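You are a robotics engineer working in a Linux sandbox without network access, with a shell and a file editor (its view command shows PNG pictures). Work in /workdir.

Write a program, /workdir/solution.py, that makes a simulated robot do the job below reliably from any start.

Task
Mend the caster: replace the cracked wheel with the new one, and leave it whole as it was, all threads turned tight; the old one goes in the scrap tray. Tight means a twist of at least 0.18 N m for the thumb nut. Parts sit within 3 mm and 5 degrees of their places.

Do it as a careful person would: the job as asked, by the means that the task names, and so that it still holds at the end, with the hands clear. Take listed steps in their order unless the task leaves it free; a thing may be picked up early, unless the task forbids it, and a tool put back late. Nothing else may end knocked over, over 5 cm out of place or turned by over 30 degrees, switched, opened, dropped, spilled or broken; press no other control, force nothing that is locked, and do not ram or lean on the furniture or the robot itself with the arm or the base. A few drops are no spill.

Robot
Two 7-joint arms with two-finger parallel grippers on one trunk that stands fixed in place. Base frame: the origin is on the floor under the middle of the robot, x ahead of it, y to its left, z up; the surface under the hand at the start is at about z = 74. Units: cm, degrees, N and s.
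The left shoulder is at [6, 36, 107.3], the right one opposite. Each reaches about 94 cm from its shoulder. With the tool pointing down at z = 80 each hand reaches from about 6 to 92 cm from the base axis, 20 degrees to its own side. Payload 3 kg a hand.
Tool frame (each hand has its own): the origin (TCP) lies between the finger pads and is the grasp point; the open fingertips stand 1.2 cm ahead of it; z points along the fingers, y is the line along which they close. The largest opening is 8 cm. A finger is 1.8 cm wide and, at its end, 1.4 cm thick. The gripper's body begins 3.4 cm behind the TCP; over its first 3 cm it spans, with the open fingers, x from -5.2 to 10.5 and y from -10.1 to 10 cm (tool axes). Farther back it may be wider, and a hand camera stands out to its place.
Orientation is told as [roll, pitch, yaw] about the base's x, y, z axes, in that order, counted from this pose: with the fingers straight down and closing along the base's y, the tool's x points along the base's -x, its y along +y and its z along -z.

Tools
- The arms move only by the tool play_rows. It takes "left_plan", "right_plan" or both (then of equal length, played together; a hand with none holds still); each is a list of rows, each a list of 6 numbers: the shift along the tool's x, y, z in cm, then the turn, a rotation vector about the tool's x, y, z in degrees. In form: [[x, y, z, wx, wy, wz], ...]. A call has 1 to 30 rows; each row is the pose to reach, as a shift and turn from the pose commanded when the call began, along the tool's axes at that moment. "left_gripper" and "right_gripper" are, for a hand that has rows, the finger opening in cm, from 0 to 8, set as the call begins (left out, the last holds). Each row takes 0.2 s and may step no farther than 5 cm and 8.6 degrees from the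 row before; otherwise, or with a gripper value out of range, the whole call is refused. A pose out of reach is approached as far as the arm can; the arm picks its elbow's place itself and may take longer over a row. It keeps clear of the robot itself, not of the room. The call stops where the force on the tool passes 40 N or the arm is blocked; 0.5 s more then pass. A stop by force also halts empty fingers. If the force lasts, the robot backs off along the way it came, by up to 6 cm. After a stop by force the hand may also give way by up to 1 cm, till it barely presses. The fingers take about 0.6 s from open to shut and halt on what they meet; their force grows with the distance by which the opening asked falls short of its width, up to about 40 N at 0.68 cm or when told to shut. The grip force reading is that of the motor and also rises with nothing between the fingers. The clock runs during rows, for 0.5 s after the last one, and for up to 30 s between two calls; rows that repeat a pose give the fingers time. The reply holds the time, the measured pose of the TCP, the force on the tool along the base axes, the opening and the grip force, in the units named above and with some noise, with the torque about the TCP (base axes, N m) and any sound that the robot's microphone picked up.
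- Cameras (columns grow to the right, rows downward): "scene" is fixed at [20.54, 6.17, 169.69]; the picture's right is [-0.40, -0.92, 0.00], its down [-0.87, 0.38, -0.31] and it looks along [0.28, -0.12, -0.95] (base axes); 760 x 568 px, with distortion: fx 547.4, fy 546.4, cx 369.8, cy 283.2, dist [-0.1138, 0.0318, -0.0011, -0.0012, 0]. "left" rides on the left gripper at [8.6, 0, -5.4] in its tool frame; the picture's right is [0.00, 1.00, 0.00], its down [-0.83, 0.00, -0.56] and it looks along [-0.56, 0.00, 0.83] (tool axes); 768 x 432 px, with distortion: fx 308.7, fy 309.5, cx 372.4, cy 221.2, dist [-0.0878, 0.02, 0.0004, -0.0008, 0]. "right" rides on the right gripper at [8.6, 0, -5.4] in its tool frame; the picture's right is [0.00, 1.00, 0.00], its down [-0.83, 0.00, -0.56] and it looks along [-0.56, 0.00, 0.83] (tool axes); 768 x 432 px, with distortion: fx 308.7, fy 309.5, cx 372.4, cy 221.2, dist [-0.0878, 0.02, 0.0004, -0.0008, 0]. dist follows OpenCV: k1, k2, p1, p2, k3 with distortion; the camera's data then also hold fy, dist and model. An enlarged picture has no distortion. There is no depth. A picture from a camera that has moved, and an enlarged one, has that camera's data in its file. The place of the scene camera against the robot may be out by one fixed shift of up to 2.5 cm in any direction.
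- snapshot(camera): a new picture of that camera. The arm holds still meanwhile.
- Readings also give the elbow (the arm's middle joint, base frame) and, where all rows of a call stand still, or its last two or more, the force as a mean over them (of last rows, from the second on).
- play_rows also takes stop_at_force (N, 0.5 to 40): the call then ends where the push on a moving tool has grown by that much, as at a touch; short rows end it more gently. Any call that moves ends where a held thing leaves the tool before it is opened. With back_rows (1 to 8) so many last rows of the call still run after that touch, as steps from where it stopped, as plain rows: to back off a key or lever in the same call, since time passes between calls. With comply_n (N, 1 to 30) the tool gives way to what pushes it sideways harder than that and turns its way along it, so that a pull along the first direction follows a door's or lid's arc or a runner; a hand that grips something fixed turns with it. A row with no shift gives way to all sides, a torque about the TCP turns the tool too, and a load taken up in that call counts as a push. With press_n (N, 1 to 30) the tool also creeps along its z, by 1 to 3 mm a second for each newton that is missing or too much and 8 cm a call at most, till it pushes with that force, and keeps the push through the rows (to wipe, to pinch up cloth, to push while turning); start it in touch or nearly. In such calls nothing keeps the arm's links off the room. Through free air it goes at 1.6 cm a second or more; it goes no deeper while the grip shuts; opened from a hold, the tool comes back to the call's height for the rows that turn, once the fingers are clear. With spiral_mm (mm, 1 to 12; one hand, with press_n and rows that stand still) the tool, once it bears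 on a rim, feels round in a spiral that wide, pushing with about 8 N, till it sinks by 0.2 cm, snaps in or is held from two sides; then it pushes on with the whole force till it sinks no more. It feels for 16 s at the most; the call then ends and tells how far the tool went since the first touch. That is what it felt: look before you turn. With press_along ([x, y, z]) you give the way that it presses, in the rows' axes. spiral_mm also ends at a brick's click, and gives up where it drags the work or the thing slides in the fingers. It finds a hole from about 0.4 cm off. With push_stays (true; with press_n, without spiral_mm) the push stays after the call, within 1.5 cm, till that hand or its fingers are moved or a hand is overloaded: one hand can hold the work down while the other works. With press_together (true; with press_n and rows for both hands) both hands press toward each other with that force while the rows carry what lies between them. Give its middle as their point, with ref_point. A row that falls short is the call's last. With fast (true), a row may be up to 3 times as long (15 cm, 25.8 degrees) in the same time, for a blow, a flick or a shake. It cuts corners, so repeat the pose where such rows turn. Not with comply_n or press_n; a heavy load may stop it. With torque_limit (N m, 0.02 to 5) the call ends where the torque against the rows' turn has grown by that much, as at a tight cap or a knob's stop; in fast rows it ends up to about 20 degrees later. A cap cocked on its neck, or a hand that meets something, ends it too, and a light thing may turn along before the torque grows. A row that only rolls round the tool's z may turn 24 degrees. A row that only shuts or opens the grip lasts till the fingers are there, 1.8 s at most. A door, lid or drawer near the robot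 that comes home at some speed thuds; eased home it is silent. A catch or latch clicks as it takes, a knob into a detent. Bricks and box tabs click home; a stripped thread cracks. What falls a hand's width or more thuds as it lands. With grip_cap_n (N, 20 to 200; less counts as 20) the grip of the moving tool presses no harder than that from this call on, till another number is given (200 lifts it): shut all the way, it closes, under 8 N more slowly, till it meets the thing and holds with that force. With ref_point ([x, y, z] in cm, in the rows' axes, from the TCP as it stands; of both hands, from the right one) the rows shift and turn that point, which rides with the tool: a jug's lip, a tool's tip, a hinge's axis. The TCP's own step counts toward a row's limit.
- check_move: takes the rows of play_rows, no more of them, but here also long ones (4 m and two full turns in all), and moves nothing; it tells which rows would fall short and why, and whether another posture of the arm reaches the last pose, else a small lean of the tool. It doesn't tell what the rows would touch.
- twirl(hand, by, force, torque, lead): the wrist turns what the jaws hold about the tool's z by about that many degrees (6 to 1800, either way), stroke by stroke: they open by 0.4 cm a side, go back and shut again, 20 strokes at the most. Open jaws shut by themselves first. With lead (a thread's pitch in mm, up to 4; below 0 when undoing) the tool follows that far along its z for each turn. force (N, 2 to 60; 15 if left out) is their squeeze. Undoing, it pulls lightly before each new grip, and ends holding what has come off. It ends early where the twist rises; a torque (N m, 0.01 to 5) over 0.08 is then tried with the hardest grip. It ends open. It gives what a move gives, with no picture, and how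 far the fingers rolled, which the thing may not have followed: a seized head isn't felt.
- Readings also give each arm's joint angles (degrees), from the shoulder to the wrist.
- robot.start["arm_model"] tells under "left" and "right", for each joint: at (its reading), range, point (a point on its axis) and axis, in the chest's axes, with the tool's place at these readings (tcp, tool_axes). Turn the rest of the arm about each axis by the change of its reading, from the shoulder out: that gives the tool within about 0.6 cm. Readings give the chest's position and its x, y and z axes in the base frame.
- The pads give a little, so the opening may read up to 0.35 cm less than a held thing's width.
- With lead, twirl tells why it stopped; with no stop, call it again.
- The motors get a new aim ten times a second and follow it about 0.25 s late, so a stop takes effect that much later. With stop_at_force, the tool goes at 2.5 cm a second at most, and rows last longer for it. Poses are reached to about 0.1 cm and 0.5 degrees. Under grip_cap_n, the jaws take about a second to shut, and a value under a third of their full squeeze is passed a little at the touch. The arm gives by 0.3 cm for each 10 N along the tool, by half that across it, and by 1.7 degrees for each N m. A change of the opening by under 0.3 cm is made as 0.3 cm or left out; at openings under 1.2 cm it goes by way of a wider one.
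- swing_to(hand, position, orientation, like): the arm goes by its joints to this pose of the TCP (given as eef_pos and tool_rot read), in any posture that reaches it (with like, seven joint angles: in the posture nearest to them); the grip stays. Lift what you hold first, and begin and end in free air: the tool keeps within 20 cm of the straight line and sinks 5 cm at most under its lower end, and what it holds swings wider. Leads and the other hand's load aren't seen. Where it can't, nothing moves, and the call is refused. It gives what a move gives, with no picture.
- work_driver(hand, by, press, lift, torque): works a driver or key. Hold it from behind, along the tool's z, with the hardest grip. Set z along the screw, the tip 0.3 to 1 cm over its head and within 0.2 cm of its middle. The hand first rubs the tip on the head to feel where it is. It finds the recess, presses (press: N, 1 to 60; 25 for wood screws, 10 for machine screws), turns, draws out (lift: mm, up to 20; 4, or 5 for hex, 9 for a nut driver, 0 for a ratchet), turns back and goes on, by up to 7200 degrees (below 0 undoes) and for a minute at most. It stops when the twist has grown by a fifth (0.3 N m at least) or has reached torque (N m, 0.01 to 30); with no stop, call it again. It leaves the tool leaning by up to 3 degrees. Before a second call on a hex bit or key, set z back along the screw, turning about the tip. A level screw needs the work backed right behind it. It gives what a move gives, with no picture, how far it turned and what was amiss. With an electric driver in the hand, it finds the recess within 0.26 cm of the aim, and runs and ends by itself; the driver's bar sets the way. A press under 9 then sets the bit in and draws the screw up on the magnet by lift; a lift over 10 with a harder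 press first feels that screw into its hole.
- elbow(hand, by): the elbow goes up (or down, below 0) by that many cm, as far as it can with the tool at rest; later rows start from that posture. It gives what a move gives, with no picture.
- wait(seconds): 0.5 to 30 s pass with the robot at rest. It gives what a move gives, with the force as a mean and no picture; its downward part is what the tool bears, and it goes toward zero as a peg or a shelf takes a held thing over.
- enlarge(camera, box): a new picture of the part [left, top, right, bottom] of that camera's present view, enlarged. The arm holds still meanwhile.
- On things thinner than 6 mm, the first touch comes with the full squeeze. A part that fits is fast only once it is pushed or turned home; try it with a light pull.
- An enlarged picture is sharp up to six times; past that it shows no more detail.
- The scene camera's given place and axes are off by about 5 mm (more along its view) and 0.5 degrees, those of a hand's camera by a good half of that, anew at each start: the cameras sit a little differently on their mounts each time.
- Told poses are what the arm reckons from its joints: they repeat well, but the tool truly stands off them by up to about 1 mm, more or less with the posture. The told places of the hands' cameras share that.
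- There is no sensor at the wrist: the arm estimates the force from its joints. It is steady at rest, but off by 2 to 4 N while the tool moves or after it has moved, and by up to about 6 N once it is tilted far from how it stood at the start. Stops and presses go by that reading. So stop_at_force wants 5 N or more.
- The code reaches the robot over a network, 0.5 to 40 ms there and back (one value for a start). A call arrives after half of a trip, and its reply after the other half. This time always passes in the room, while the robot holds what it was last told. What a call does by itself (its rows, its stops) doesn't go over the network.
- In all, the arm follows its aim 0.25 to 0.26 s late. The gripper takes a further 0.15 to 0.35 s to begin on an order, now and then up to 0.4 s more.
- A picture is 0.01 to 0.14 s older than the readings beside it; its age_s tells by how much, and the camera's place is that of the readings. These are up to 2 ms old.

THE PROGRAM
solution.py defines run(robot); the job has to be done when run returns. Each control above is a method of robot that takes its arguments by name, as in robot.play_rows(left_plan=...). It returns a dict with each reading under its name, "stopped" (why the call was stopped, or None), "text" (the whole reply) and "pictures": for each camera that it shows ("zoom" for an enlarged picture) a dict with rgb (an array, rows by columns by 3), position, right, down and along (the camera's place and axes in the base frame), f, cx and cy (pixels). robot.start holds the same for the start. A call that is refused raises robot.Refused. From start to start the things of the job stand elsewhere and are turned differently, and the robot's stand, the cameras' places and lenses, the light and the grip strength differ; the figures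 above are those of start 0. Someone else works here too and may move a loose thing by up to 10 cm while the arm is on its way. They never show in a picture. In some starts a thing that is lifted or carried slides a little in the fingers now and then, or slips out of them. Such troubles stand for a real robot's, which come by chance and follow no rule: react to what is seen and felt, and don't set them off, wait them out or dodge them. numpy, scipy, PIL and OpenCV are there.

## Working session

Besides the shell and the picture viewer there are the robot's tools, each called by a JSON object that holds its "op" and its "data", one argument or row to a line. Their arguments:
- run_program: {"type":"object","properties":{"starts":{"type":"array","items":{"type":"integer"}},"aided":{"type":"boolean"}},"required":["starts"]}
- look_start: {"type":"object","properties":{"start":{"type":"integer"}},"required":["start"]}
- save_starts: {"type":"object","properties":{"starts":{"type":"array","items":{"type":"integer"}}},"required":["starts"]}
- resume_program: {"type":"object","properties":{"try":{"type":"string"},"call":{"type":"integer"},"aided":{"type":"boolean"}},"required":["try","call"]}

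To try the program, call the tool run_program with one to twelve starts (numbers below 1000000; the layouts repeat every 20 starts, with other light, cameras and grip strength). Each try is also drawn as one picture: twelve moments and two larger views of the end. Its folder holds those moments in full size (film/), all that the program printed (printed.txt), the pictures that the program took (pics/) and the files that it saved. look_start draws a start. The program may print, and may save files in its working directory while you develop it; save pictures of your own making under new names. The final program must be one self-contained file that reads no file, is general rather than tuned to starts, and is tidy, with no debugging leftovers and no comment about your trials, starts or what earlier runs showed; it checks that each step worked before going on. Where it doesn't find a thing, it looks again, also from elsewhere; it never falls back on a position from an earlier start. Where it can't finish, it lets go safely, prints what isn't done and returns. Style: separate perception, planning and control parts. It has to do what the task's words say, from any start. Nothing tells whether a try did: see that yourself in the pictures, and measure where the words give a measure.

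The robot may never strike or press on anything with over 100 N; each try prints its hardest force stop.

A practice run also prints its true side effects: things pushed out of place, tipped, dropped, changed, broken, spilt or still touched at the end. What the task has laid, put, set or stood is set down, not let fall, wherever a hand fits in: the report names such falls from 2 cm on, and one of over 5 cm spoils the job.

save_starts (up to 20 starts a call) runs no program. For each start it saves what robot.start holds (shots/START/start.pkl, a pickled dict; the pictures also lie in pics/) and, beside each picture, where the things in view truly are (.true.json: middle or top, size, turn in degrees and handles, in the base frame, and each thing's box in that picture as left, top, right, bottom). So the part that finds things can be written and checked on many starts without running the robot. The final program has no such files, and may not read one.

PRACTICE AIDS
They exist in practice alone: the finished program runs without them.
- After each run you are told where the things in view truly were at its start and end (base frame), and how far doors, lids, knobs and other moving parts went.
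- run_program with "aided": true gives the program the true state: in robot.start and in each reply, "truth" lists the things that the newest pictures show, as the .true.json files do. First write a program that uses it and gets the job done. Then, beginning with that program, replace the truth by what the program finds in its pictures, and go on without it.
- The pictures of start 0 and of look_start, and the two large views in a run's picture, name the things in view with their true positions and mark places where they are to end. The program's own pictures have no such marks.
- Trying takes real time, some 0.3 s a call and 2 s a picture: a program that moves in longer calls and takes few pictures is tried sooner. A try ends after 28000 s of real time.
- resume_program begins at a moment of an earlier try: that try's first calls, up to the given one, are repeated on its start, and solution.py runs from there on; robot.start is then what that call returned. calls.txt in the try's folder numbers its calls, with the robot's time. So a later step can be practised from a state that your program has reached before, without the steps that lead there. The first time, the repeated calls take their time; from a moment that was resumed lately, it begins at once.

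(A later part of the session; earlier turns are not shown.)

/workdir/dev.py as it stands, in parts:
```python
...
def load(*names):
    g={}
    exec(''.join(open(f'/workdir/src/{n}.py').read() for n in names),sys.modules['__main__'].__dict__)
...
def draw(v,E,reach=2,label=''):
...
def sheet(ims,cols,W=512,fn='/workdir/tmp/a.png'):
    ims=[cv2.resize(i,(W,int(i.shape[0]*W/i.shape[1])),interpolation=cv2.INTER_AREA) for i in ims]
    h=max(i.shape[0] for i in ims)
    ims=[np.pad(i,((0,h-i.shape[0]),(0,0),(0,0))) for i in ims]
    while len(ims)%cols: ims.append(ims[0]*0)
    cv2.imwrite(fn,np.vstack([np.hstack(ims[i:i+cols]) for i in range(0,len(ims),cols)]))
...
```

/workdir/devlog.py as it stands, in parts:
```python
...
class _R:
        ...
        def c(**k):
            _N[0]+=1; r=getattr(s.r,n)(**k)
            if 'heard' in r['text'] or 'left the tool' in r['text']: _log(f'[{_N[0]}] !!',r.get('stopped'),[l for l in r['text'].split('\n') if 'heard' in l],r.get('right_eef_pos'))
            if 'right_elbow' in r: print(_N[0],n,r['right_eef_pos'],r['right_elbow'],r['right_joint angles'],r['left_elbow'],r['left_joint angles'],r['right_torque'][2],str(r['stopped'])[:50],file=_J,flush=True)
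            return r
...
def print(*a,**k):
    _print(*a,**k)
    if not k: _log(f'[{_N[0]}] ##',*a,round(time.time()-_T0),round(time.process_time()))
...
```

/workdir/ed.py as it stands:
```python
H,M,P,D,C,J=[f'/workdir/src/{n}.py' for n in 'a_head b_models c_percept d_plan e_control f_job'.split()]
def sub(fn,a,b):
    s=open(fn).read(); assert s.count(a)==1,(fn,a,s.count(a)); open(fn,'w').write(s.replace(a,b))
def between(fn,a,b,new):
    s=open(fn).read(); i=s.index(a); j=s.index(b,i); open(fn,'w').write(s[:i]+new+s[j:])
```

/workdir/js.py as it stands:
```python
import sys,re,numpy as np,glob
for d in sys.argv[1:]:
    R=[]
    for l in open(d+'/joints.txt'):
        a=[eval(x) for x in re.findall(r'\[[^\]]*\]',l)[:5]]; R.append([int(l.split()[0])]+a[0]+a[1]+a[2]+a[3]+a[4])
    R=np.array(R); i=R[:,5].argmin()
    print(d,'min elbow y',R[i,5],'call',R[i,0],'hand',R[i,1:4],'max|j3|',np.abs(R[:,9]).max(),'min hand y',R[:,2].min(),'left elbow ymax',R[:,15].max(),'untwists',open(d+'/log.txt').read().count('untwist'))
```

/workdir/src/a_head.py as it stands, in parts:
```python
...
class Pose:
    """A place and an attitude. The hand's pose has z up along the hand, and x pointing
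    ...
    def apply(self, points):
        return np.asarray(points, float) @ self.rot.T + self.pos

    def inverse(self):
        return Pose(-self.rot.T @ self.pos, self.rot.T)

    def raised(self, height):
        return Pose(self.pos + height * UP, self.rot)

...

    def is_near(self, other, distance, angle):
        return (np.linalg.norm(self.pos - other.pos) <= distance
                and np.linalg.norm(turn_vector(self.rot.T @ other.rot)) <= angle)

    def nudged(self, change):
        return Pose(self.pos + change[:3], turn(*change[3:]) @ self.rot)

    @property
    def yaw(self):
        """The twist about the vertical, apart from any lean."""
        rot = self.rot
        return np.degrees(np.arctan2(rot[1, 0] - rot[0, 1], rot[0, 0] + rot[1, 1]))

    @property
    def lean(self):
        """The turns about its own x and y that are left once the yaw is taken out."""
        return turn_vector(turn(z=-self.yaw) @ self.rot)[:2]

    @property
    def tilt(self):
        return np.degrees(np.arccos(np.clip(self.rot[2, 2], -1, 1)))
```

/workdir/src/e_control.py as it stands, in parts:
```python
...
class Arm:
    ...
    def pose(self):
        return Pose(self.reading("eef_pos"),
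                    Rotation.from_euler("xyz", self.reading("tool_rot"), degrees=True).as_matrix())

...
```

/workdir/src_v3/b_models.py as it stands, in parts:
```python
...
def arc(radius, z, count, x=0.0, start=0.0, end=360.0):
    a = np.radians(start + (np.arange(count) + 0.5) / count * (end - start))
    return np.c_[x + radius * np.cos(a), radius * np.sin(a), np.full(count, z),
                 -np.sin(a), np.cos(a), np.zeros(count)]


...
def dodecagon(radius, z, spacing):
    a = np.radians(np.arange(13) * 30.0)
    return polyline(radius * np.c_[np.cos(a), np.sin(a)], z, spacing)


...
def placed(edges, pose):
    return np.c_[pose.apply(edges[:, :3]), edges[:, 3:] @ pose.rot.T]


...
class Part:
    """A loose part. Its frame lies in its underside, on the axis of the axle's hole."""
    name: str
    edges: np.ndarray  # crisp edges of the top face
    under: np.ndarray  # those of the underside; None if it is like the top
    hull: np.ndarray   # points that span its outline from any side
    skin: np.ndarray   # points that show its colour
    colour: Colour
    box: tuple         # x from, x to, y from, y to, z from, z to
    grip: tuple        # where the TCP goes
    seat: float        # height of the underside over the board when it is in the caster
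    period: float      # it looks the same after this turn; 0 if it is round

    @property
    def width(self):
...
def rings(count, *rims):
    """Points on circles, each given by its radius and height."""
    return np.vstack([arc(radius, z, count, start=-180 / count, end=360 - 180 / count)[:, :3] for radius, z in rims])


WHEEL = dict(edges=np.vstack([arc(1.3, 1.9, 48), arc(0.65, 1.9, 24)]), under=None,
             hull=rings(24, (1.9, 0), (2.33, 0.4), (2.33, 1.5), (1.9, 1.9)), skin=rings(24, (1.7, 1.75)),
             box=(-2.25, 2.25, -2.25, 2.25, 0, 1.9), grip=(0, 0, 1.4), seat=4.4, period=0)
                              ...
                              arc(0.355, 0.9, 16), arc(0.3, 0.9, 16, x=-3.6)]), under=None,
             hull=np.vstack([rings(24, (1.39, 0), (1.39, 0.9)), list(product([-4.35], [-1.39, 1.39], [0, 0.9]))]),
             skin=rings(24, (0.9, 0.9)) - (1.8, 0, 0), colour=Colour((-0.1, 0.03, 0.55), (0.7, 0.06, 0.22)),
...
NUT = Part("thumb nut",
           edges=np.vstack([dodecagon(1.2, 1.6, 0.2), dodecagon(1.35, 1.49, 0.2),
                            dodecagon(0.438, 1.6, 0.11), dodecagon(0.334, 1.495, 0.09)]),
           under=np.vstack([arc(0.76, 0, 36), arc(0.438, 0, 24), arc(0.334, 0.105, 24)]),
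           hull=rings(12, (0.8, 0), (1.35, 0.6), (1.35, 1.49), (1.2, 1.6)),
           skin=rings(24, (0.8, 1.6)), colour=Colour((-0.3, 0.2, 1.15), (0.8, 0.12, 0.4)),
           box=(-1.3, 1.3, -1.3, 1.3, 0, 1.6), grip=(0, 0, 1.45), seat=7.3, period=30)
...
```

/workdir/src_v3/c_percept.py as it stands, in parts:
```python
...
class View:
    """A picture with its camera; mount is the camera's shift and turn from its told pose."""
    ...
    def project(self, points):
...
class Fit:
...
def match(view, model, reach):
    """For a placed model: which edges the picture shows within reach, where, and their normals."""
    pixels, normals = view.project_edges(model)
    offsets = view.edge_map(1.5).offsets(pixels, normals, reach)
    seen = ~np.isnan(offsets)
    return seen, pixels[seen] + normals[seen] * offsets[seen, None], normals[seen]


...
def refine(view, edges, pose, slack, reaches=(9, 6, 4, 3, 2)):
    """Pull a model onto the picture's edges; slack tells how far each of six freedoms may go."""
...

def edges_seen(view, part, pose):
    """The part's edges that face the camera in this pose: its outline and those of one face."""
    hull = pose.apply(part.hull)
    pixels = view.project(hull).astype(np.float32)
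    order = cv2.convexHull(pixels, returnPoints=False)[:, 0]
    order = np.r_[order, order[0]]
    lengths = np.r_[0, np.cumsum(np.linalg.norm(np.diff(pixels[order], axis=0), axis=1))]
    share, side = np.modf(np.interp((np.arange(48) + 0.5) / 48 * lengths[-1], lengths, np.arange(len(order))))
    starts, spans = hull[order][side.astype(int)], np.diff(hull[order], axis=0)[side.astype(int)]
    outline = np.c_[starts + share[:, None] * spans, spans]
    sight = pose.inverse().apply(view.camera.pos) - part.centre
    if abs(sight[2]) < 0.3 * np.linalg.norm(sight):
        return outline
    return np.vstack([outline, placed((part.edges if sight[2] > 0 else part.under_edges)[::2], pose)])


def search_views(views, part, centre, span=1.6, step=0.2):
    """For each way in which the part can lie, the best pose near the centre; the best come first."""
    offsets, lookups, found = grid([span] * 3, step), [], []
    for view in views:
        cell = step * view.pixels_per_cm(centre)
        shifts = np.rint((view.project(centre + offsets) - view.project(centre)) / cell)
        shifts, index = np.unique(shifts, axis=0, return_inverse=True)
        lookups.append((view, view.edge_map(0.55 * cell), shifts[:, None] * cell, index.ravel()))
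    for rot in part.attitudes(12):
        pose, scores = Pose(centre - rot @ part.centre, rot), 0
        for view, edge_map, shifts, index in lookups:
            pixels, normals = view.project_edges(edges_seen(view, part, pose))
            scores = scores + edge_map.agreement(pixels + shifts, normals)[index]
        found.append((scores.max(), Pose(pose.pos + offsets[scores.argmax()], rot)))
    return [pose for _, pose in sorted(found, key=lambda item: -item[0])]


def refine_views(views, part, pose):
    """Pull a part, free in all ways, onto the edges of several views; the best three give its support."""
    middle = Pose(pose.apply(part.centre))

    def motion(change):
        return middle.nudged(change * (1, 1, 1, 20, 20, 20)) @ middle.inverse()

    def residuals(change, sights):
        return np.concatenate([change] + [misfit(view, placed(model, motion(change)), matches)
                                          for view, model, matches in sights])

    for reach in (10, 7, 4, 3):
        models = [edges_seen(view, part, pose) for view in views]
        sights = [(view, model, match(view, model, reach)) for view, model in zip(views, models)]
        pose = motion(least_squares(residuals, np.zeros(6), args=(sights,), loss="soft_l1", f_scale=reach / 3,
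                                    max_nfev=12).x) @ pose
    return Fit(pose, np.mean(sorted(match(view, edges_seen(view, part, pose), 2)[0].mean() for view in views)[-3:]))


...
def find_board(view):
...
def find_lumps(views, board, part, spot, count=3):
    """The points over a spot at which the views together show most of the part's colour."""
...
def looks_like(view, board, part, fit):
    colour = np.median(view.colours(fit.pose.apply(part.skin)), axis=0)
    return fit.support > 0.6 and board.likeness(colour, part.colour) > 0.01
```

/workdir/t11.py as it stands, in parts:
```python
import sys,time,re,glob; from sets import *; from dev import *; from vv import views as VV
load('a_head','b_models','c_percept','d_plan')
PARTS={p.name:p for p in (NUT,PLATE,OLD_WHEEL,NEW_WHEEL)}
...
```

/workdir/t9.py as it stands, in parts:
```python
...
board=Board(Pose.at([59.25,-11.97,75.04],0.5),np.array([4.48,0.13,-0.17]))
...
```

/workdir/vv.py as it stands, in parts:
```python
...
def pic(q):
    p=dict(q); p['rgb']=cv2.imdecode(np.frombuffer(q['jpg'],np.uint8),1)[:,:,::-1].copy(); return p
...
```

```bash
cd /workdir; sed -n 14,130p runs/038_start126/log.txt | cut -c1-250; cat vv.py; python3 js.py runs/038_*
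```

```text
[43] > bring thumb nut is_aside lay_aside
[43] > locate thumb nut right
[46]     looks_like V14 thumb nut Fit(P([75.84 -8.89 82.31] y-46.5 t0.0) s0.94) -> True [-0.95  0.29  1.37]
[46] > pick thumb nut P([75.84 -8.89 82.31] y-46.5 t0.0)
[50]     sink_to right P([75.84 -8.89 83.76] y118.5 t0.0) 9.00 -> True | at P([75.85 -8.95 83.8 ] y118.4 t0.0) F[-0.5, -1.9, 2.2] w4.6 g0.1 None  
[51]     twirl right -2408.11 ->  | at P([75.86 -8.96 84.12] y-131.1 t0.7) F[-0.5, -0.5, 1.0] w4.12 g0.0 None -830.0 
[55]     looks_like V15 thumb nut Fit(P([75.8  -8.94 82.51] y-57.2 t0.0) s0.95) -> True [-0.94  0.28  1.37]
[59]     sink_to right P([75.8  -8.94 83.96] y137.8 t0.0) 9.00 -> True | at P([75.81 -8.9  83.97] y137.8 t0.1) F[-0.4, -0.6, 1.8] w4.63 g0.1 None  
[60]     twirl right -1714.64 ->  | at P([75.83 -8.97 84.15] y-131.6 t0.2) F[-3.4, -1.1, 1.1] w3.94 g0.1 None -810.0 
[64]     looks_like V16 thumb nut Fit(P([75.77 -8.95 82.75] y-54.1 t0.0) s0.93) -> True [-1.11  0.32  1.46]
[68]     sink_to right P([75.77 -8.95 84.2 ] y140.9 t0.0) 9.00 -> True | at P([75.82 -8.92 84.22] y140.9 t0.2) F[-0.1, -1.0, 2.5] w4.63 g0.1 None  
[69]     twirl right -835.78 -> it has come off its thread and is still held | at P([75.8  -8.95 84.8 ] y-128.9 t0.3) F[-2.4, -2.2, -0.9] w2.64 g29.4 it has come off its thread and is still held -630.0 
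[70]     set_jaws right 0 -> None | at P([75.8  -8.95 84.78] y-128.9 t0.3) F[-2.5, -2.1, -1.0] w2.62 g37.1 None  
[71]     lift  -> True | at P([75.8  -8.94 85.71] y-128.9 t0.3) F[-3.6, -2.0, -0.9] w2.62 g37.7 None  
[72]     fit_held V17 thumb nut P([75.8  -8.94 85.71] y-128.9 t0.3) P([ 0.    0.   -1.45] y-15.0 t0.0) -> Fit(P([75.86 -8.87 84.31] y-144.3 t0.3) s0.79) 
[72]     see_held  -> P([75.86 -8.87 84.31] y-144.3 t0.3) in hand P([-0.09 -0.01 -1.4 ] y-15.4 t0.5)
[73] > set_down P([ 80.09 -19.94  76.43] y133.3 t0.3)
[74]     plan_carry right P([ 75.82 -15.45  85.68] y-148.8 t0.3) P([ 80.09 -19.94  85.63] y133.3 t0.3) -> [] 
[75] !! stopped in row 6 (right hand): the held thing left the tool; the commanded pose is now the measured one [] [76.37, -16.05, 85.67]
[75] ## Trouble: the right arm stopped: stopped in row 6 (right hand): the held thing left the tool; the commanded pose is now the measured one. 396 7
[76]     set_jaws right 3.80 -> None | at P([ 76.36 -16.    85.66] y-158.4 t0.1) F[0.0, -0.7, 1.9] w3.79 g0.0 None  
[77]     lift  -> True | at P([ 76.36 -15.99  86.62] y-158.4 t0.1) F[-0.8, -1.0, 2.3] w3.79 g0.0 None  
[77] > locate thumb nut right
[79]     looks_like V18 thumb nut Fit(P([75.94 -9.08 81.73] y-34.9 t0.0) s0.30) -> False [-0.64  0.05  0.58]
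[79] > search thumb nut right
[86]     find_tray V19 -> P([65.88 25.   75.03] y0.0 t0.0) 
[86]     find_vise V19 -> [71.87 -2.44 75.03] 
[87]     fit_vise V20 [71.87 -2.44 75.03] -> Fit(P([75.88 -9.11 75.03] y-46.8 t0.0) s0.78) 
[87]     find_spots V19 thumb nut -> [[ 75.75 -20.5   75.03]] 
[90]     looks_like V21 thumb nut Fit(P([ 75.15 -20.58  76.2 ] y-1.2 t0.0) s0.50) -> False [-0.57  0.23  1.25]
[93]     looks_like V22 thumb nut Fit(P([ 76.2  -20.6   74.65] y-1.0 t0.0) s0.58) -> False [-0.08  0.18  1.14]
[95]     looks_like V23 thumb nut Fit(P([75.92 -9.09 81.6 ] y-39.2 t0.0) s0.33) -> False [-0.8   0.05  0.59]
[95] > see_tumbled thumb nut [ 75.75 -20.5   75.03] right
[114]     find_lumps [V24, V25, V26, V27, V28, V29] thumb nut [ 75.75 -20.5   75.03] -> [[ 76.25 -20.5   75.53], [ 74.75 -21.5   78.03]] 
[114]     looks_like V24 thumb nut Fit(P([ 76.22 -20.61  76.68] y14.9 t179.1) s0.77) -> True [-0.6   0.26  1.25]
[114]     find_tumbled [V24, V25, V26, V27, V28, V29] thumb nut [ 75.75 -20.5   75.03] -> P([ 76.22 -20.61  76.68] y14.9 t179.1) 
[114] > pick thumb nut P([ 76.22 -20.61  76.68] y14.9 t179.1)
[119]     sink_to right P([ 76.23 -20.61  76.93] y46.2 t25.0) 9.00 -> True | at P([ 76.24 -20.55  76.97] y46.0 t24.9) F[-1.8, -0.8, 0.6] w4.58 g0.1 None  
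[120]     set_jaws right 0 -> None | at P([ 76.24 -20.55  76.98] y46.0 t24.9) F[-1.7, -0.9, 0.5] w0.0 g26.7 None  
[120] ## Trouble: the jaws missed the thumb nut. 479 15
[121]     set_jaws right 3.80 -> None | at P([ 76.24 -20.55  76.97] y46.0 t24.9) F[-1.6, -0.8, 0.4] w3.79 g0.0 None  
[123]     lift  -> True | at P([ 76.24 -20.6   86.69] y46.0 t24.9) F[-0.7, -1.7, -0.1] w3.79 g0.1 None  
[123] > locate thumb nut right
[126]     looks_like V30 thumb nut Fit(P([ 75.13 -21.69  73.14] y18.4 t0.0) s0.00) -> False [ 0.12 -0.   -0.01]
[129]     looks_like V31 thumb nut Fit(P([ 76.83 -21.39  72.99] y21.8 t0.0) s0.01) -> False [ 0.1  -0.    0.01]
[129] > search thumb nut right
[135]     find_tray V32 -> P([65.87 24.87 75.03] y0.0 t0.0) 
[135]     find_vise V32 -> [71.94 -2.44 75.03] 
[136]     fit_vise V33 [71.94 -2.44 75.03] -> Fit(P([75.85 -9.13 75.03] y-46.9 t0.0) s0.77) 
[136]     find_spots V32 thumb nut -> [[ 83.75 -25.    75.03]] 
[139]     looks_like V34 thumb nut Fit(P([ 83.09 -24.82  76.18] y14.4 t0.0) s0.54) -> False [-0.47  0.23  1.26]
[142]     looks_like V35 thumb nut Fit(P([ 84.13 -24.84  74.69] y14.3 t0.0) s0.53) -> False [-0.26  0.19  1.11]
[144]     looks_like V36 thumb nut Fit(P([75.91 -9.09 81.57] y-26.3 t0.0) s0.34) -> False [-0.77  0.05  0.58]
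[144] > see_tumbled thumb nut [ 83.75 -25.    75.03] right
[158]     find_lumps [V37, V38, V39, V40] thumb nut [ 83.75 -25.    75.03] -> [[ 84.25 -25.    75.53], [ 82.75 -24.    78.03], [ 83.25 -27.    78.03]] 
[158]     find_tumbled [V37, V38, V39, V40] thumb nut [ 83.75 -25.    75.03] -> None 
[158] > see_tumbled thumb nut [75.85 -9.13 75.03] right
[175]     find_lumps [V41, V42, V43, V44, V45] thumb nut [75.85 -9.13 75.03] -> [] 
[175]     find_tumbled [V41, V42, V43, V44, V45] thumb nut [75.85 -9.13 75.03] -> None 
[180]     find_tray V46 -> P([66.12 24.5  75.03] y0.0 t0.0) 
[180]     find_vise V46 -> [71.92 -2.06 75.03] 
[181]     fit_vise V47 [71.92 -2.06 75.03] -> Fit(P([75.9  -9.11 75.03] y-46.9 t0.0) s0.78) 
[181]     find_spots V46 thumb nut -> [[ 83.75 -25.    75.03]] 
[184]     looks_like V48 thumb nut Fit(P([ 83.09 -24.83  76.2 ] y14.6 t0.0) s0.50) -> False [-0.45  0.22  1.23]
[187]     looks_like V49 thumb nut Fit(P([ 84.11 -24.83  74.69] y14.1 t0.0) s0.55) -> False [-0.24  0.19  1.17]
[189]     looks_like V50 thumb nut Fit(P([75.91 -9.08 81.59] y-59.8 t0.0) s0.32) -> False [-0.69  0.05  0.58]
[189] > see_tumbled thumb nut [ 83.75 -25.    75.03] right
[203]     find_lumps [V51, V52, V53, V54] thumb nut [ 83.75 -25.    75.03] -> [[ 84.25 -25.    75.53], [ 82.75 -24.    78.03]] 
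[203]     looks_like V51 thumb nut Fit(P([ 84.08 -24.85  76.68] y-3.2 t179.2) s0.76) -> True [-0.63  0.28  1.32]
[203]     find_tumbled [V51, V52, V53, V54] thumb nut [ 83.75 -25.    75.03] -> P([ 84.08 -24.85  76.68] y-3.2 t179.2) 
[203] > pick thumb nut P([ 84.08 -24.85  76.68] y-3.2 t179.2)
[207]     sink_to right P([ 84.09 -24.85  76.93] y88.8 t25.0) 9.00 -> True | at P([ 84.09 -24.84  76.98] y88.7 t25.3) F[-1.2, 0.2, 2.3] w4.56 g0.1 None  
[208]     set_jaws right 0 -> None | at P([ 84.11 -24.84  76.98] y88.7 t25.3) F[-2.4, 0.0, 2.6] w2.5 g37.9 None  
[210]     lift  -> True | at P([ 84.07 -24.86  86.13] y88.7 t25.3) F[-3.0, -1.6, -1.4] w2.5 g37.8 None  
[211] > set_down P([ 67.12 -20.02  76.85] y178.1 t45.0)
[211]     plan_carry right P([ 84.09 -24.85  86.15] y88.8 t25.0) P([ 67.12 -20.02  86.15] y178.1 t45.0) -> [P([ 81.67 -23.    86.15] y131.8 t0.0)] 
[215]     sink_to right P([ 67.12 -20.02  76.05] y178.1 t45.0) 7.00 -> False | at P([ 67.11 -20.    76.81] y177.9 t45.2) F[-1.6, -1.4, 1.7] w2.49 g37.9 stopped in row 15 (right hand): the force on the tool changed by as mu  
[216]     set_jaws right 3.80 -> None | at P([ 67.11 -19.99  76.81] y177.9 t45.2) F[-1.8, -1.5, 1.4] w3.79 g0.0 None  
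[218]     lift  -> True | at P([ 67.15 -19.96  86.63] y177.9 t45.2) F[-4.4, -2.2, 1.6] w3.79 g0.1 None  
[218] > locate thumb nut right
[222]     untwist right -> None | at P([ 67.14 -19.98  97.  ] y59.6 t0.1) F[-2.1, -2.5, 1.8] w3.79 g0.0 None  [23.4, 20.5, -9.5, 106.5, 4.2, 53.2, -47.7]
[224]     looks_like V55 thumb nut Fit(P([ 67.37 -19.64  75.99] y-65.9 t0.0) s0.38) -> False [-0.64  0.28  1.24]
[227]     looks_like V56 thumb nut Fit(P([ 68.25 -19.78  74.51] y-88.1 t0.0) s0.26) -> False [-0.58  0.24  1.25]
[227] > search thumb nut right
[233]     find_tray V57 -> P([65.88 25.   75.03] y0.0 t0.0) 
[233]     find_vise V57 -> [71.86 -2.45 75.03] 
[234]     fit_vise V58 [71.86 -2.45 75.03] -> Fit(P([75.89 -9.11 75.03] y-46.8 t0.0) s0.76) 
[234]     find_spots V57 thumb nut -> [[ 68.   -19.75  75.03]] 
[237]     looks_like V59 thumb nut Fit(P([ 67.53 -19.61  75.78] y18.5 t0.0) s0.35) -> False [-0.58  0.25  1.23]
[240]     looks_like V60 thumb nut Fit(P([ 68.19 -20.5   75.61] y2.8 t0.0) s0.20) -> False [-0.46  0.21  1.16]
[242]     looks_like V61 thumb nut Fit(P([76.07 -9.29 82.5 ] y-44.8 t0.0) s0.37) -> False [-0.74  0.05  0.59]
[242] > see_tumbled thumb nut [ 68.   -19.75  75.03] right
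[261]     find_lumps [V62, V63, V64, V65, V66, V67] thumb nut [ 68.   -19.75  75.03] -> [[ 68.   -19.75  77.03], [ 68.   -19.25  74.03]] 
[261]     find_tumbled [V62, V63, V64, V65, V66, V67] thumb nut [ 68.   -19.75  75.03] -> None 
[261] > see_tumbled thumb nut [75.89 -9.11 75.03] right
[278]     find_lumps [V68, V69, V70, V71, V72] thumb nut [75.89 -9.11 75.03] -> [] 
[278]     find_tumbled [V68, V69, V70, V71, V72] thumb nut [75.89 -9.11 75.03] -> None 
[283]     find_tray V73 -> P([66.12 24.5  75.03] y0.0 t0.0) 
[283]     find_vise V73 -> [71.99 -2.14 75.03] 
[284]     fit_vise V74 [71.99 -2.14 75.03] -> Fit(P([76.03 -9.09 75.03] y-46.1 t0.0) s0.70) 
[284]     find_spots V73 thumb nut -> [[ 68.   -20.    75.03]] 
[287]     looks_like V75 thumb nut Fit(P([ 67.62 -19.7   75.54] y5.1 t0.0) s0.35) -> False [-0.6   0.27  1.2 ]
[290]     looks_like V76 thumb nut Fit(P([ 68.11 -19.81  74.54] y9.2 t0.0) s0.26) -> False [-0.72  0.26  1.29]
[292]     looks_like V77 thumb nut Fit(P([75.92 -9.04 81.48] y-28.3 t0.0) s0.33) -> False [-0.78  0.05  0.61]
[292] > see_tumbled thumb nut [ 68.   -20.    75.03] right
[311]     find_lumps [V78, V79, V80, V81, V82, V83] thumb nut [ 68.   -20.    75.03] -> [[ 68.   -19.5   76.53]] 
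[311]     find_tumbled [V78, V79, V80, V81, V82, V83] thumb nut [ 68.   -20.    75.03] -> None 
[311] > see_tumbled thumb nut [76.03 -9.09 75.03] right
[319]     untwist right -> None | at P([72.19 -1.36 96.99] y72.7 t0.3) F[-2.5, -1.8, 0.7] w8.0 g0.0 None  [42.3, 44.5, -22.0, 70.1, 16.1, 68.6, -52.6]
[331]     find_lumps [V84, V85, V86, V87, V88] thumb nut [76.03 -9.09 75.03] -> [] 
[331]     find_tumbled [V84, V85, V86, V87, V88] thumb nut [76.03 -9.09 75.03] -> None 
[340]     find_tray V89 -> P([65.75 25.25 75.03] y0.0 t0.0) 
[340]     find_vise V89 -> [71.74 -2.8  75.03] 
[341]     fit_vise V90 [71.74 -2.8  75.03] -> Fit(P([75.76 -9.13 75.03] y-46.9 t0.0) s0.62) 
[341]     find_spots V89 thumb nut -> [[ 68.   -19.75  75.03], [ 78.   -10.25  75.03]] 
[344]     looks_like V91 thumb nut Fit(P([ 67.55 -19.63  75.76] y-1.5 t0.0) s0.33) -> False [-0.7   0.28  1.24]
[347]     looks_like V92 thumb nut Fit(P([ 68.28 -19.77  74.45] y8.6 t0.0) s0.25) -> False [-0.54  0.23  1.25]
import sys,pickle,cv2,numpy as np
def views(d):
    out=[]
    with open(d+'/views.pkl','rb') as f:
        while True:
            try: out.append(pickle.load(f))
            except EOFError: return out
def pic(q):
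    p=dict(q); p['rgb']=cv2.imdecode(np.frombuffer(q['jpg'],np.uint8),1)[:,:,::-1].copy(); return p
if __name__=='__main__':
    from dev import sheet
    V=views(sys.argv[1]); ims=[]
    for n in sys.argv[2:]:
        im=np.clip(255*(pic(V[int(n)])['rgb'][:,:,::-1]/255.)**0.7,0,255).astype(np.uint8).copy(); cv2.putText(im,'V'+n,(4,22),0,0.8,(0,255,255),2); ims.append(im)
    sheet(ims,min(3,len(ims)),440)
runs/038_start121 min elbow y -41.82 call 251.0 hand [ 48.18 -28.01 111.99] max|j3| 106.7 min hand y -28.01 left elbow ymax 34.4 untwists 5
runs/038_start122 min elbow y -40.81 call 234.0 hand [ 47.97 -28.01 112.  ] max|j3| 65.9 min hand y -29.07 left elbow ymax 37.4 untwists 3
runs/038_start126 min elbow y -45.08 call 426.0 hand [ 48.04 -28.03 112.06] max|j3| 65.4 min hand y -33.5 left elbow ymax 33.81 untwists 10
runs/038_start127 min elbow y -44.91 call 44.0 hand [34.87 -6.   96.97] max|j3| 141.7 min hand y -31.89 left elbow ymax 37.11 untwists 2
runs/038_start134 min elbow y -39.6 call 125.0 hand [ 48.1  -28.01 112.01] max|j3| 45.0 min hand y -28.01 left elbow ymax 35.3 untwists 1
runs/038_start138 min elbow y -40.02 call 47.0 hand [ 56.61 -12.01  86.66] max|j3| 59.7 min hand y -35.11 left elbow ymax 37.31 untwists 2
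```

```bash
cd /workdir && python3 vv.py runs/038_start126 62 63 64 65 66 67 37 38 39 40 55 56; cat sets.py | head -50; ls *.py
```

```text
import pickle,glob
from vv import pic
def sets():
    out=[]
    for f in sorted(glob.glob('/workdir/runs/*/set.pkl')):
        o,ov,tr=pickle.load(open(f,'rb'))
        for name,t,point,qs in o: out.append((f.split('/')[-2][:3],name,t,point,qs,ov))
    return out
dev.py
devlib.py
devlog.py
e1.py
e10.py
e11.py
e12.py
e13.py
e2.py
e3.py
e4.py
e5.py
e6.py
e7.py
e8.py
e9.py
ed.py
fit1.py
fit2.py
fit3.py
fit4.py
fit5.py
js.py
lib0.py
lib1.py
mont.py
mshots.py
sets.py
setup64.py
solution.py
st1.py
stress.py
t1.py
t10.py
t11.py
t12.py
t2.py
t3.py
t4.py
t5.py
t6.py
t7.py
t8.py
t9.py
vis0.py
vv.py
```

View /workdir/tmp/a.png

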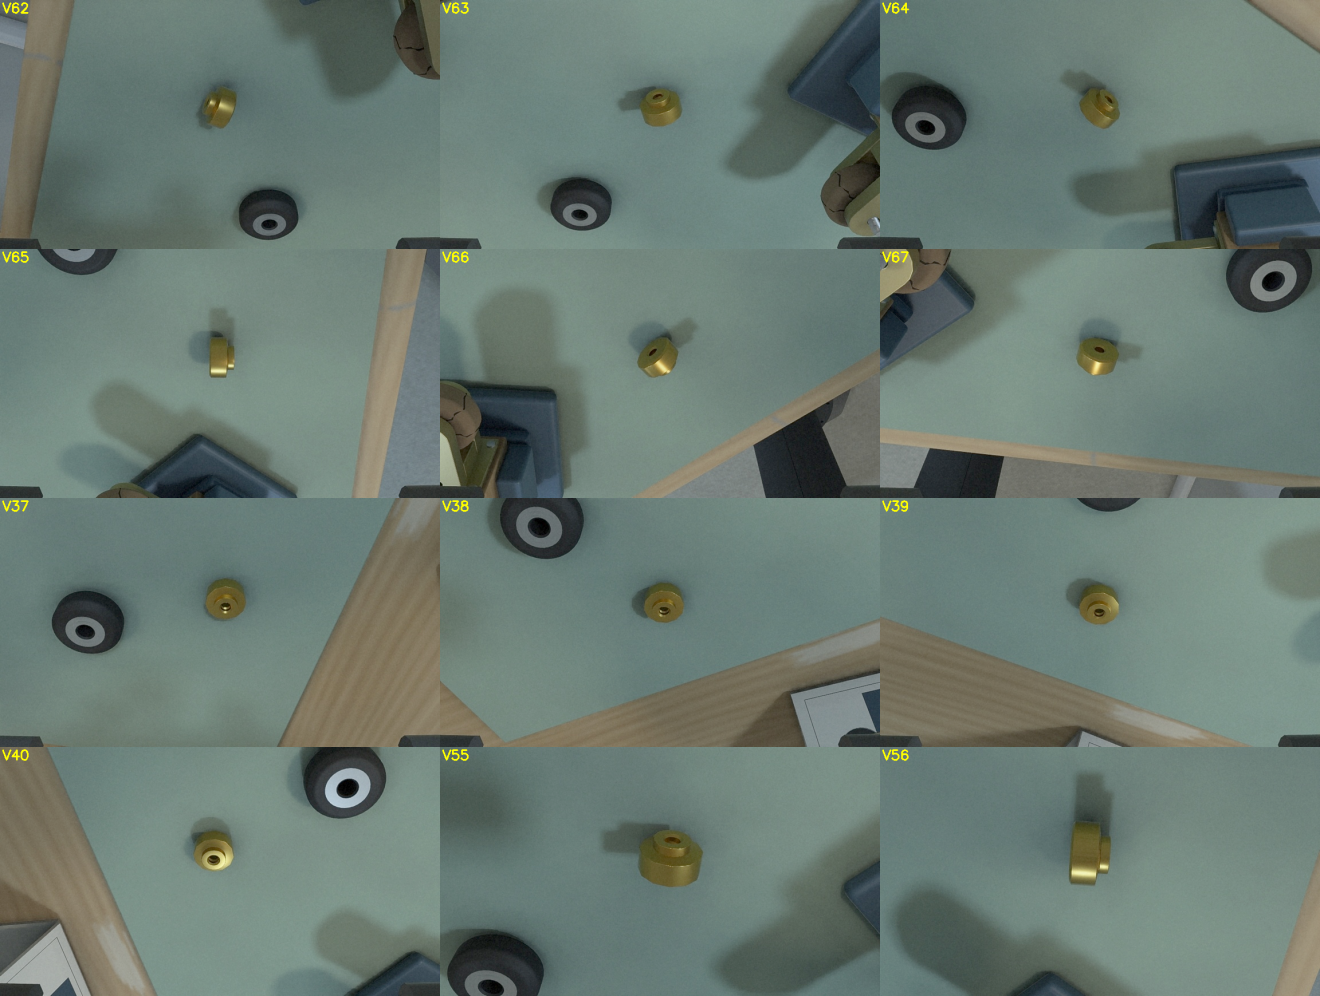

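```bash
cd /workdir && cat t9.py t11.py | head -80; cat > t13.py <<'E'
from dev import *
load('a_head','b_models','c_percept')
from vv import views as VV, pic
V=VV('runs/038_start126')
ov=View(pic(V[57]),V[57]['mount']); board=find_board(ov); board.pose=board.pose.raised(0.13)
ims=[]
for rng,spot in ((range(62,68),[68,-19.75,75.03]),(range(37,41),[83.75,-25,75.03]),(range(78,84),[68,-19.75,75.03])):
    vs=[View(pic(V[i]),V[i]['mount']) for i in rng]
    lump=find_lumps(vs,board,NUT,np.array(spot))[0]
    fits=sorted((refine_views(vs,NUT,p) for p in search_views(vs,NUT,lump)[:8]),key=lambda f:-f.support)
    for f in fits[:4]: print(f.support,f.pose.apply(NUT.centre),f.pose.rot[:,2],[looks_like(v,board,NUT,f) for v in vs])
    for v in vs:
        im=draw(v,edges_seen(v,NUT,fits[0].pose)); c=v.project(fits[0].pose.apply(NUT.centre)).astype(int)
        ims.append(im[max(c[1]-60,0):c[1]+60,c[0]-60:c[0]+60])
ims=[cv2.resize(i,(330,330),interpolation=cv2.INTER_CUBIC) for i in ims]
sheet(ims[:12],4,330)
E
python3 t13.py
```

```text
import sys,time; from sets import *; from dev import *
load('a_head','b_models','c_percept','d_plan'); exec(open('tmp/tum.py').read().replace("print('   lump',lumps[-1],merit.max())","MER.append(merit.max())"))
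board=Board(Pose.at([59.25,-11.97,75.04],0.5),np.array([4.48,0.13,-0.17]))
PARTS={p.name:p for p in (NUT,PLATE,OLD_WHEEL,NEW_WHEEL)}
S=sets(); ims=[]
for i in map(int,sys.argv[1:]):
    r,name,t,point,qs,ov=S[i]; part=PARTS[name]; views=[View(pic(q),q['mount']) for q in qs]
    print(i,name,t['centre'],t['tilt'],len(views)); MER=[]
    for c,m in zip(find_lumps(views,board,part,point),MER):
        t0=time.time()
        poses=search_views(views,part,c,all_attitudes(part,12),1.6,0.2)
        f,s=max([refine_views(views,part,p) for p in poses[:8]],key=lambda f:np.mean(f[1]))
        col=np.median([v.colours(f.pose.apply(part.skin)) for v in views],axis=(0,1))
        print('   lump',c-t['centre'],round(m,2),'fit',f.pose.apply(part.centre)-t['centre'],round(f.pose.tilt),round(f.support,2),np.array(s),'col',col-board.colour,np.round(board.likeness(col,part.colour),2),round(time.time()-t0),flush=True)
import sys,time,re,glob; from sets import *; from dev import *; from vv import views as VV
load('a_head','b_models','c_percept','d_plan')
PARTS={p.name:p for p in (NUT,PLATE,OLD_WHEEL,NEW_WHEEL)}
for d in sorted(glob.glob('runs/034*')+glob.glob('runs/026*')):
    V=VV(d); out=[]
    for l in open(d+'/log.txt'):
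        m=re.search(r'looks_like V(\d+) (.*?) Fit\(P\(\[(.*?)\] y(\S+).*?s([\d.]+)\) -> True',l)
        if not m: continue
        pos=np.array(m[3].split(),float)
        if pos[2]>77: continue
        q=V[int(m[1])]; v=View(pic(q),q['mount']); part=PARTS[m[2]]
        f=refine(v,part.edges,Pose.at(pos,float(m[4])),(1,1,1,20,20,0),reaches=(12,9,6,4,3,2))
        out.append(f'{m[2][:3]} {m[5]}>{f.support:.2f} t{f.pose.tilt:.0f}')
    print(d[-12:],' | '.join(out))
S=sets()
for i in (3,7):
  r,name,t,point,qs,ov=S[i]
  for q in qs:
    v=View(pic(q),q['mount']); f=fit_part(v,NUT,Pose([*t['centre'][:2],75.04]),1.5); print(t['tilt'],f.pose.pos,f.support)
0.6296296296296297 [ 67.88 -19.6   76.34] [ 1.   -0.02  0.02] [np.True_, np.True_, np.True_, np.True_, np.True_, np.True_]
0.6273148148148148 [ 67.88 -19.6   76.33] [ 1.   -0.02  0.  ] [np.True_, np.True_, np.True_, np.True_, np.True_, np.True_]
0.6246913580246914 [ 67.89 -19.62  76.33] [ 1.   -0.01  0.03] [np.True_, np.True_, np.True_, np.True_, np.True_, np.True_]
0.6199074074074074 [ 67.88 -19.61  76.33] [ 1.   -0.02  0.01] [np.True_, np.True_, np.True_, np.True_, np.True_, np.True_]
0.7074074074074074 [ 84.09 -24.85  75.9 ] [ 0.01 -0.01 -1.  ] [np.True_, np.True_, np.True_, np.True_]
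0.6975308641975309 [ 84.08 -24.84  75.43] [-0.06 -0.    1.  ] [np.True_, np.True_, np.True_, np.True_]
0.688888888888889 [ 84.11 -24.85  75.89] [-0.01 -0.02 -1.  ] [np.True_, np.True_, np.True_, np.True_]
0.6814814814814815 [ 84.1  -24.85  75.9 ] [-0.01 -0.02 -1.  ] [np.True_, np.True_, np.True_, np.True_]
0.6796296296296296 [ 67.88 -19.57  76.32] [ 1.   -0.05 -0.  ] [np.True_, np.True_, np.True_, np.True_, np.True_, np.True_]
0.6712962962962963 [ 67.89 -19.55  76.32] [ 1.   -0.04  0.01] [np.True_, np.True_, np.True_, np.True_, np.True_, np.True_]
0.66820987654321 [ 67.88 -19.56  76.33] [ 1.   -0.06  0.01] [np.True_, np.True_, np.True_, np.True_, np.True_, np.True_]
0.6473765432098766 [ 67.88 -19.57  76.32] [ 1.   -0.04  0.  ] [np.True_, np.True_, np.True_, np.True_, np.True_, np.True_]
```

View /workdir/tmp/a.png

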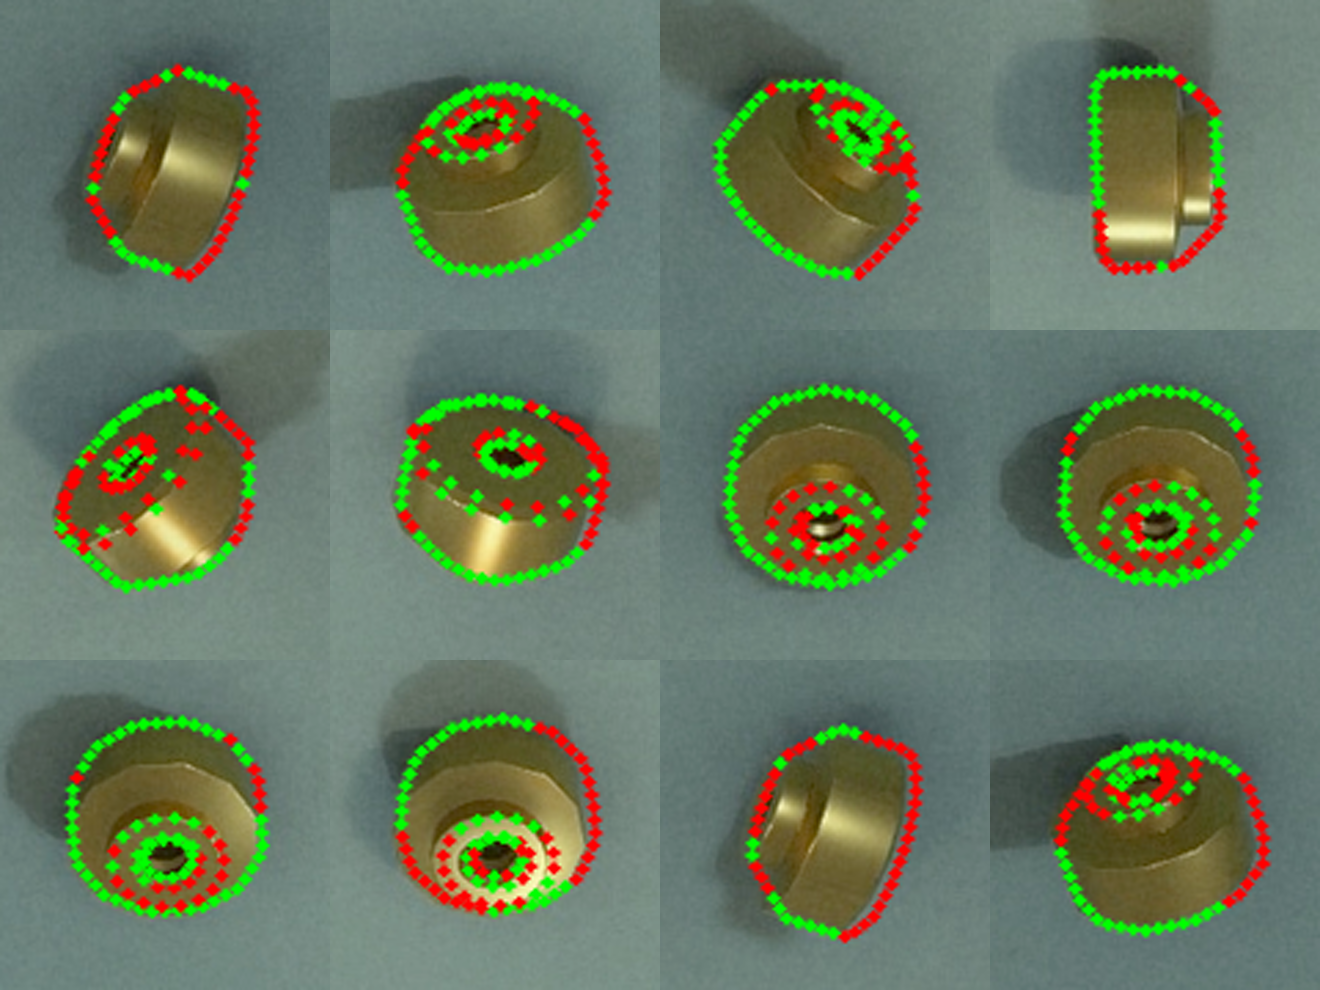

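```bash
cd /workdir && cat t12.py | head -30; python3 - <<'E'
from ed import *
sub(M,'''    hull: np.ndarray   # points that span its outline from any side
''','''    bodies: tuple      # points that span its convex body, then any that stick out of its underside
''')
sub(M,'''    @property
    def middle(self):''','''    @property
    def hull(self):
        return np.vstack(self.bodies)

    @property
    def middle(self):''')
sub(M,'hull=rings(24, (1.9, 0), (2.33, 0.4), (2.33, 1.5), (1.9, 1.9)), skin','bodies=(rings(24, (1.9, 0), (2.33, 0.4), (2.33, 1.5), (1.9, 1.9)),), skin')
sub(M,'hull=np.vstack([rings(24, (1.39, 0), (1.39, 0.9)), list(product([-4.35], [-1.39, 1.39], [0, 0.9]))]),','bodies=(np.vstack([rings(24, (1.39, 0), (1.39, 0.9)), *product([-4.35], [-1.39, 1.39], [0, 0.9])]),),')
between(M,'''           under=np.vstack([arc(0.76''','''           skin=rings(24, (0.8, 1.6))''','''           under=np.vstack([dodecagon(1.35, 0.53, 0.2), arc(0.82, 0, 36), arc(0.438, 0, 24), arc(0.334, 0.105, 24)]),
           bodies=(rings(12, (1.35, 0.53), (1.35, 1.49), (1.2, 1.6)), rings(24, (0.85, 0), (0.85, 0.5))),
''')
between(P,'def edges_seen(','def search_views(','''def silhouette(view, points):
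    """Edges along the outline of the convex body that these points span, as the camera sees it."""
    pixels = view.project(points).astype(np.float32)
    order = cv2.convexHull(pixels, returnPoints=False)[:, 0]
    order = np.r_[order, order[0]]
    lengths = np.r_[0, np.cumsum(np.linalg.norm(np.diff(pixels[order], axis=0), axis=1))]
    share, side = np.modf(np.interp((np.arange(48) + 0.5) / 48 * lengths[-1], lengths, np.arange(len(order))))
    starts, spans = points[order][side.astype(int)], np.diff(points[order], axis=0)[side.astype(int)]
    return np.c_[starts + share[:, None] * spans, spans]


def edges_seen(view, part, pose):
    """The part's edges that face the camera in this pose: its outline and those of one face."""
    sight = pose.inverse().apply(view.camera.pos) - part.centre
    from_above = sight[2] / np.linalg.norm(sight)
    edges = [silhouette(view, pose.apply(part.bodies[0]))]
    if abs(from_above) < 0.3:
        edges += [silhouette(view, pose.apply(body))[::2] for body in part.bodies[1:]]
    else:
        edges.append(placed((part.edges if from_above > 0 else part.under_edges)[::2], pose))
    return np.vstack(edges)


''')
sub(P,'''    return Fit(pose, np.mean(sorted(match(view, edges_seen(view, part, pose), 2)[0].mean() for view in views)[-3:]))''',
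'''    shifted = [refine(view, edges_seen(view, part, pose), Pose(np.zeros(3)), (0.05, 0.05, 0.05, 0, 0, 0), (5, 3))
               for view in views]
    return Fit(pose, np.mean(sorted(fit.support for fit in shifted)[-3:]))''')
E
python3 t13.py
```

```text
import sys,time; from dev import *
load('a_head','b_models','c_percept','d_plan')
rng=np.random.default_rng(int(sys.argv[1])); N=int(sys.argv[2]); res=[]
def feasible(side,part,pose,obs,shifts,skews,pitches,rolls=(0,)):
    for (yaw,width,c) in grip_lines(part,pose):
      for skew in skews:
        w=width/np.cos(np.radians(skew))+1.8*abs(np.tan(np.radians(skew)))
        if w+0.7>8: continue
        pts=hand_points(w+0.7)
        for sh,pitch,roll in product(shifts if width<3 else (0,),pitches,rolls):
            h=grip_pose(part,pose@Pose([sh,0,0]),yaw+skew,pitch); h=Pose(h.pos+UP*abs(np.sin(np.radians(roll)))*(w/2),h.rot@turn(x=roll))
            if is_handy(side,h) and clearance(h.apply(pts),obs)>0.15: return 1
    return 0
for k in range(N):
    s=rng.integers(20); tr=start_truth(s); B=T(tr,'caster work board'); nut=T(tr,'thumb nut'); V=T(tr,'caster vise'); Y=T(tr,'scrap tray')
    board=Board(Pose.at([*B['centre'][:2],75],B['yaw']+90),None); caster=Pose.at([*nut['centre'][:2],75],V['yaw']); tray=Pose.at([*Y['centre'][:2],75],Y['yaw'])
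    part=PLATE; fitted=(NEW_WHEEL,)
    obs=[leaflet_space(board),wall_space(board)]+[(caster,b) for b in VISE_BOXES]+tray_walls(tray)+[(caster.raised(p.seat),p.box) for p in fitted]
    low=[(caster,b) for b in VISE_BOXES[:7]]
    while True:
        c=caster.apply([rng.uniform(-6,12),rng.uniform(-14,14),0]); pose=Pose.at(c,rng.uniform(0,360))@Pose(-part.middle)
        if clearance(pose.apply(part.hull+[0,0,0.01]),low)>0.05 and board.margin(c)>2.5: break
    side='right' if is_within_reach('right',c) else 'left'
    if plan_grips(side,part,pose,obs): continue
    a=(side,part,pose,obs); S=(0,-1,1,-2,2,-2.6); P2=(-25,-12,0,12,25,35,45,55)
    res.append([feasible(*a,S,(0,),PITCHES),feasible(*a,(0,),(0,),P2),feasible(*a,S,(0,),P2),feasible(*a,(0,),(15,-15),PITCHES),feasible(*a,S,(0,15,-15),PITCHES),feasible(*a,S,(0,15,-15,30,-30),P2),feasible(*a,S,(0,),P2,(0,8,-8)),len(plan_pushes(*a[:3],board,obs))>0])
    print(res[-1],caster.inverse().apply(c)[:2],round(board.room_behind(c),1))
print(len(res),N,np.mean(res,0))
0.75 [ 67.86 -19.63  76.33] [ 1.   -0.04  0.01] [np.True_, np.True_, np.True_, np.True_, np.True_, np.True_]
0.7484567901234568 [ 67.88 -19.59  76.33] [ 1.   -0.07  0.  ] [np.True_, np.True_, np.True_, np.True_, np.True_, np.True_]
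0.7407407407407408 [ 67.86 -19.59  76.31] [ 1.   -0.04 -0.01] [np.True_, np.True_, np.True_, np.True_, np.True_, np.True_]
0.7345679012345679 [ 67.85 -19.61  76.32] [ 1.   -0.03 -0.  ] [np.True_, np.True_, np.True_, np.True_, np.True_, np.True_]
0.8549382716049383 [ 84.09 -24.85  75.88] [-0.01 -0.   -1.  ] [np.True_, np.True_, np.True_, np.True_]
0.8518518518518517 [ 84.09 -24.85  75.88] [-0.01 -0.   -1.  ] [np.True_, np.True_, np.True_, np.True_]
0.8302469135802468 [ 84.09 -24.85  75.87] [-0.02 -0.01 -1.  ] [np.True_, np.True_, np.True_, np.True_]
0.7129629629629629 [ 84.09 -24.84  75.44] [-0.02  0.01  1.  ] [np.True_, np.True_, np.True_, np.True_]
0.7561728395061729 [ 67.85 -19.58  76.3 ] [ 1.   -0.03 -0.01] [np.True_, np.True_, np.True_, np.True_, np.True_, np.True_]
0.7546296296296297 [ 67.85 -19.6   76.3 ] [ 1.   -0.04 -0.01] [np.True_, np.True_, np.True_, np.True_, np.True_, np.True_]
0.7469135802469135 [ 67.85 -19.58  76.3 ] [ 1.   -0.02 -0.01] [np.True_, np.True_, np.True_, np.True_, np.True_, np.True_]
0.7438271604938271 [ 67.85 -19.58  76.3 ] [ 1.   -0.03 -0.01] [np.True_, np.True_, np.True_, np.True_, np.True_, np.True_]
```

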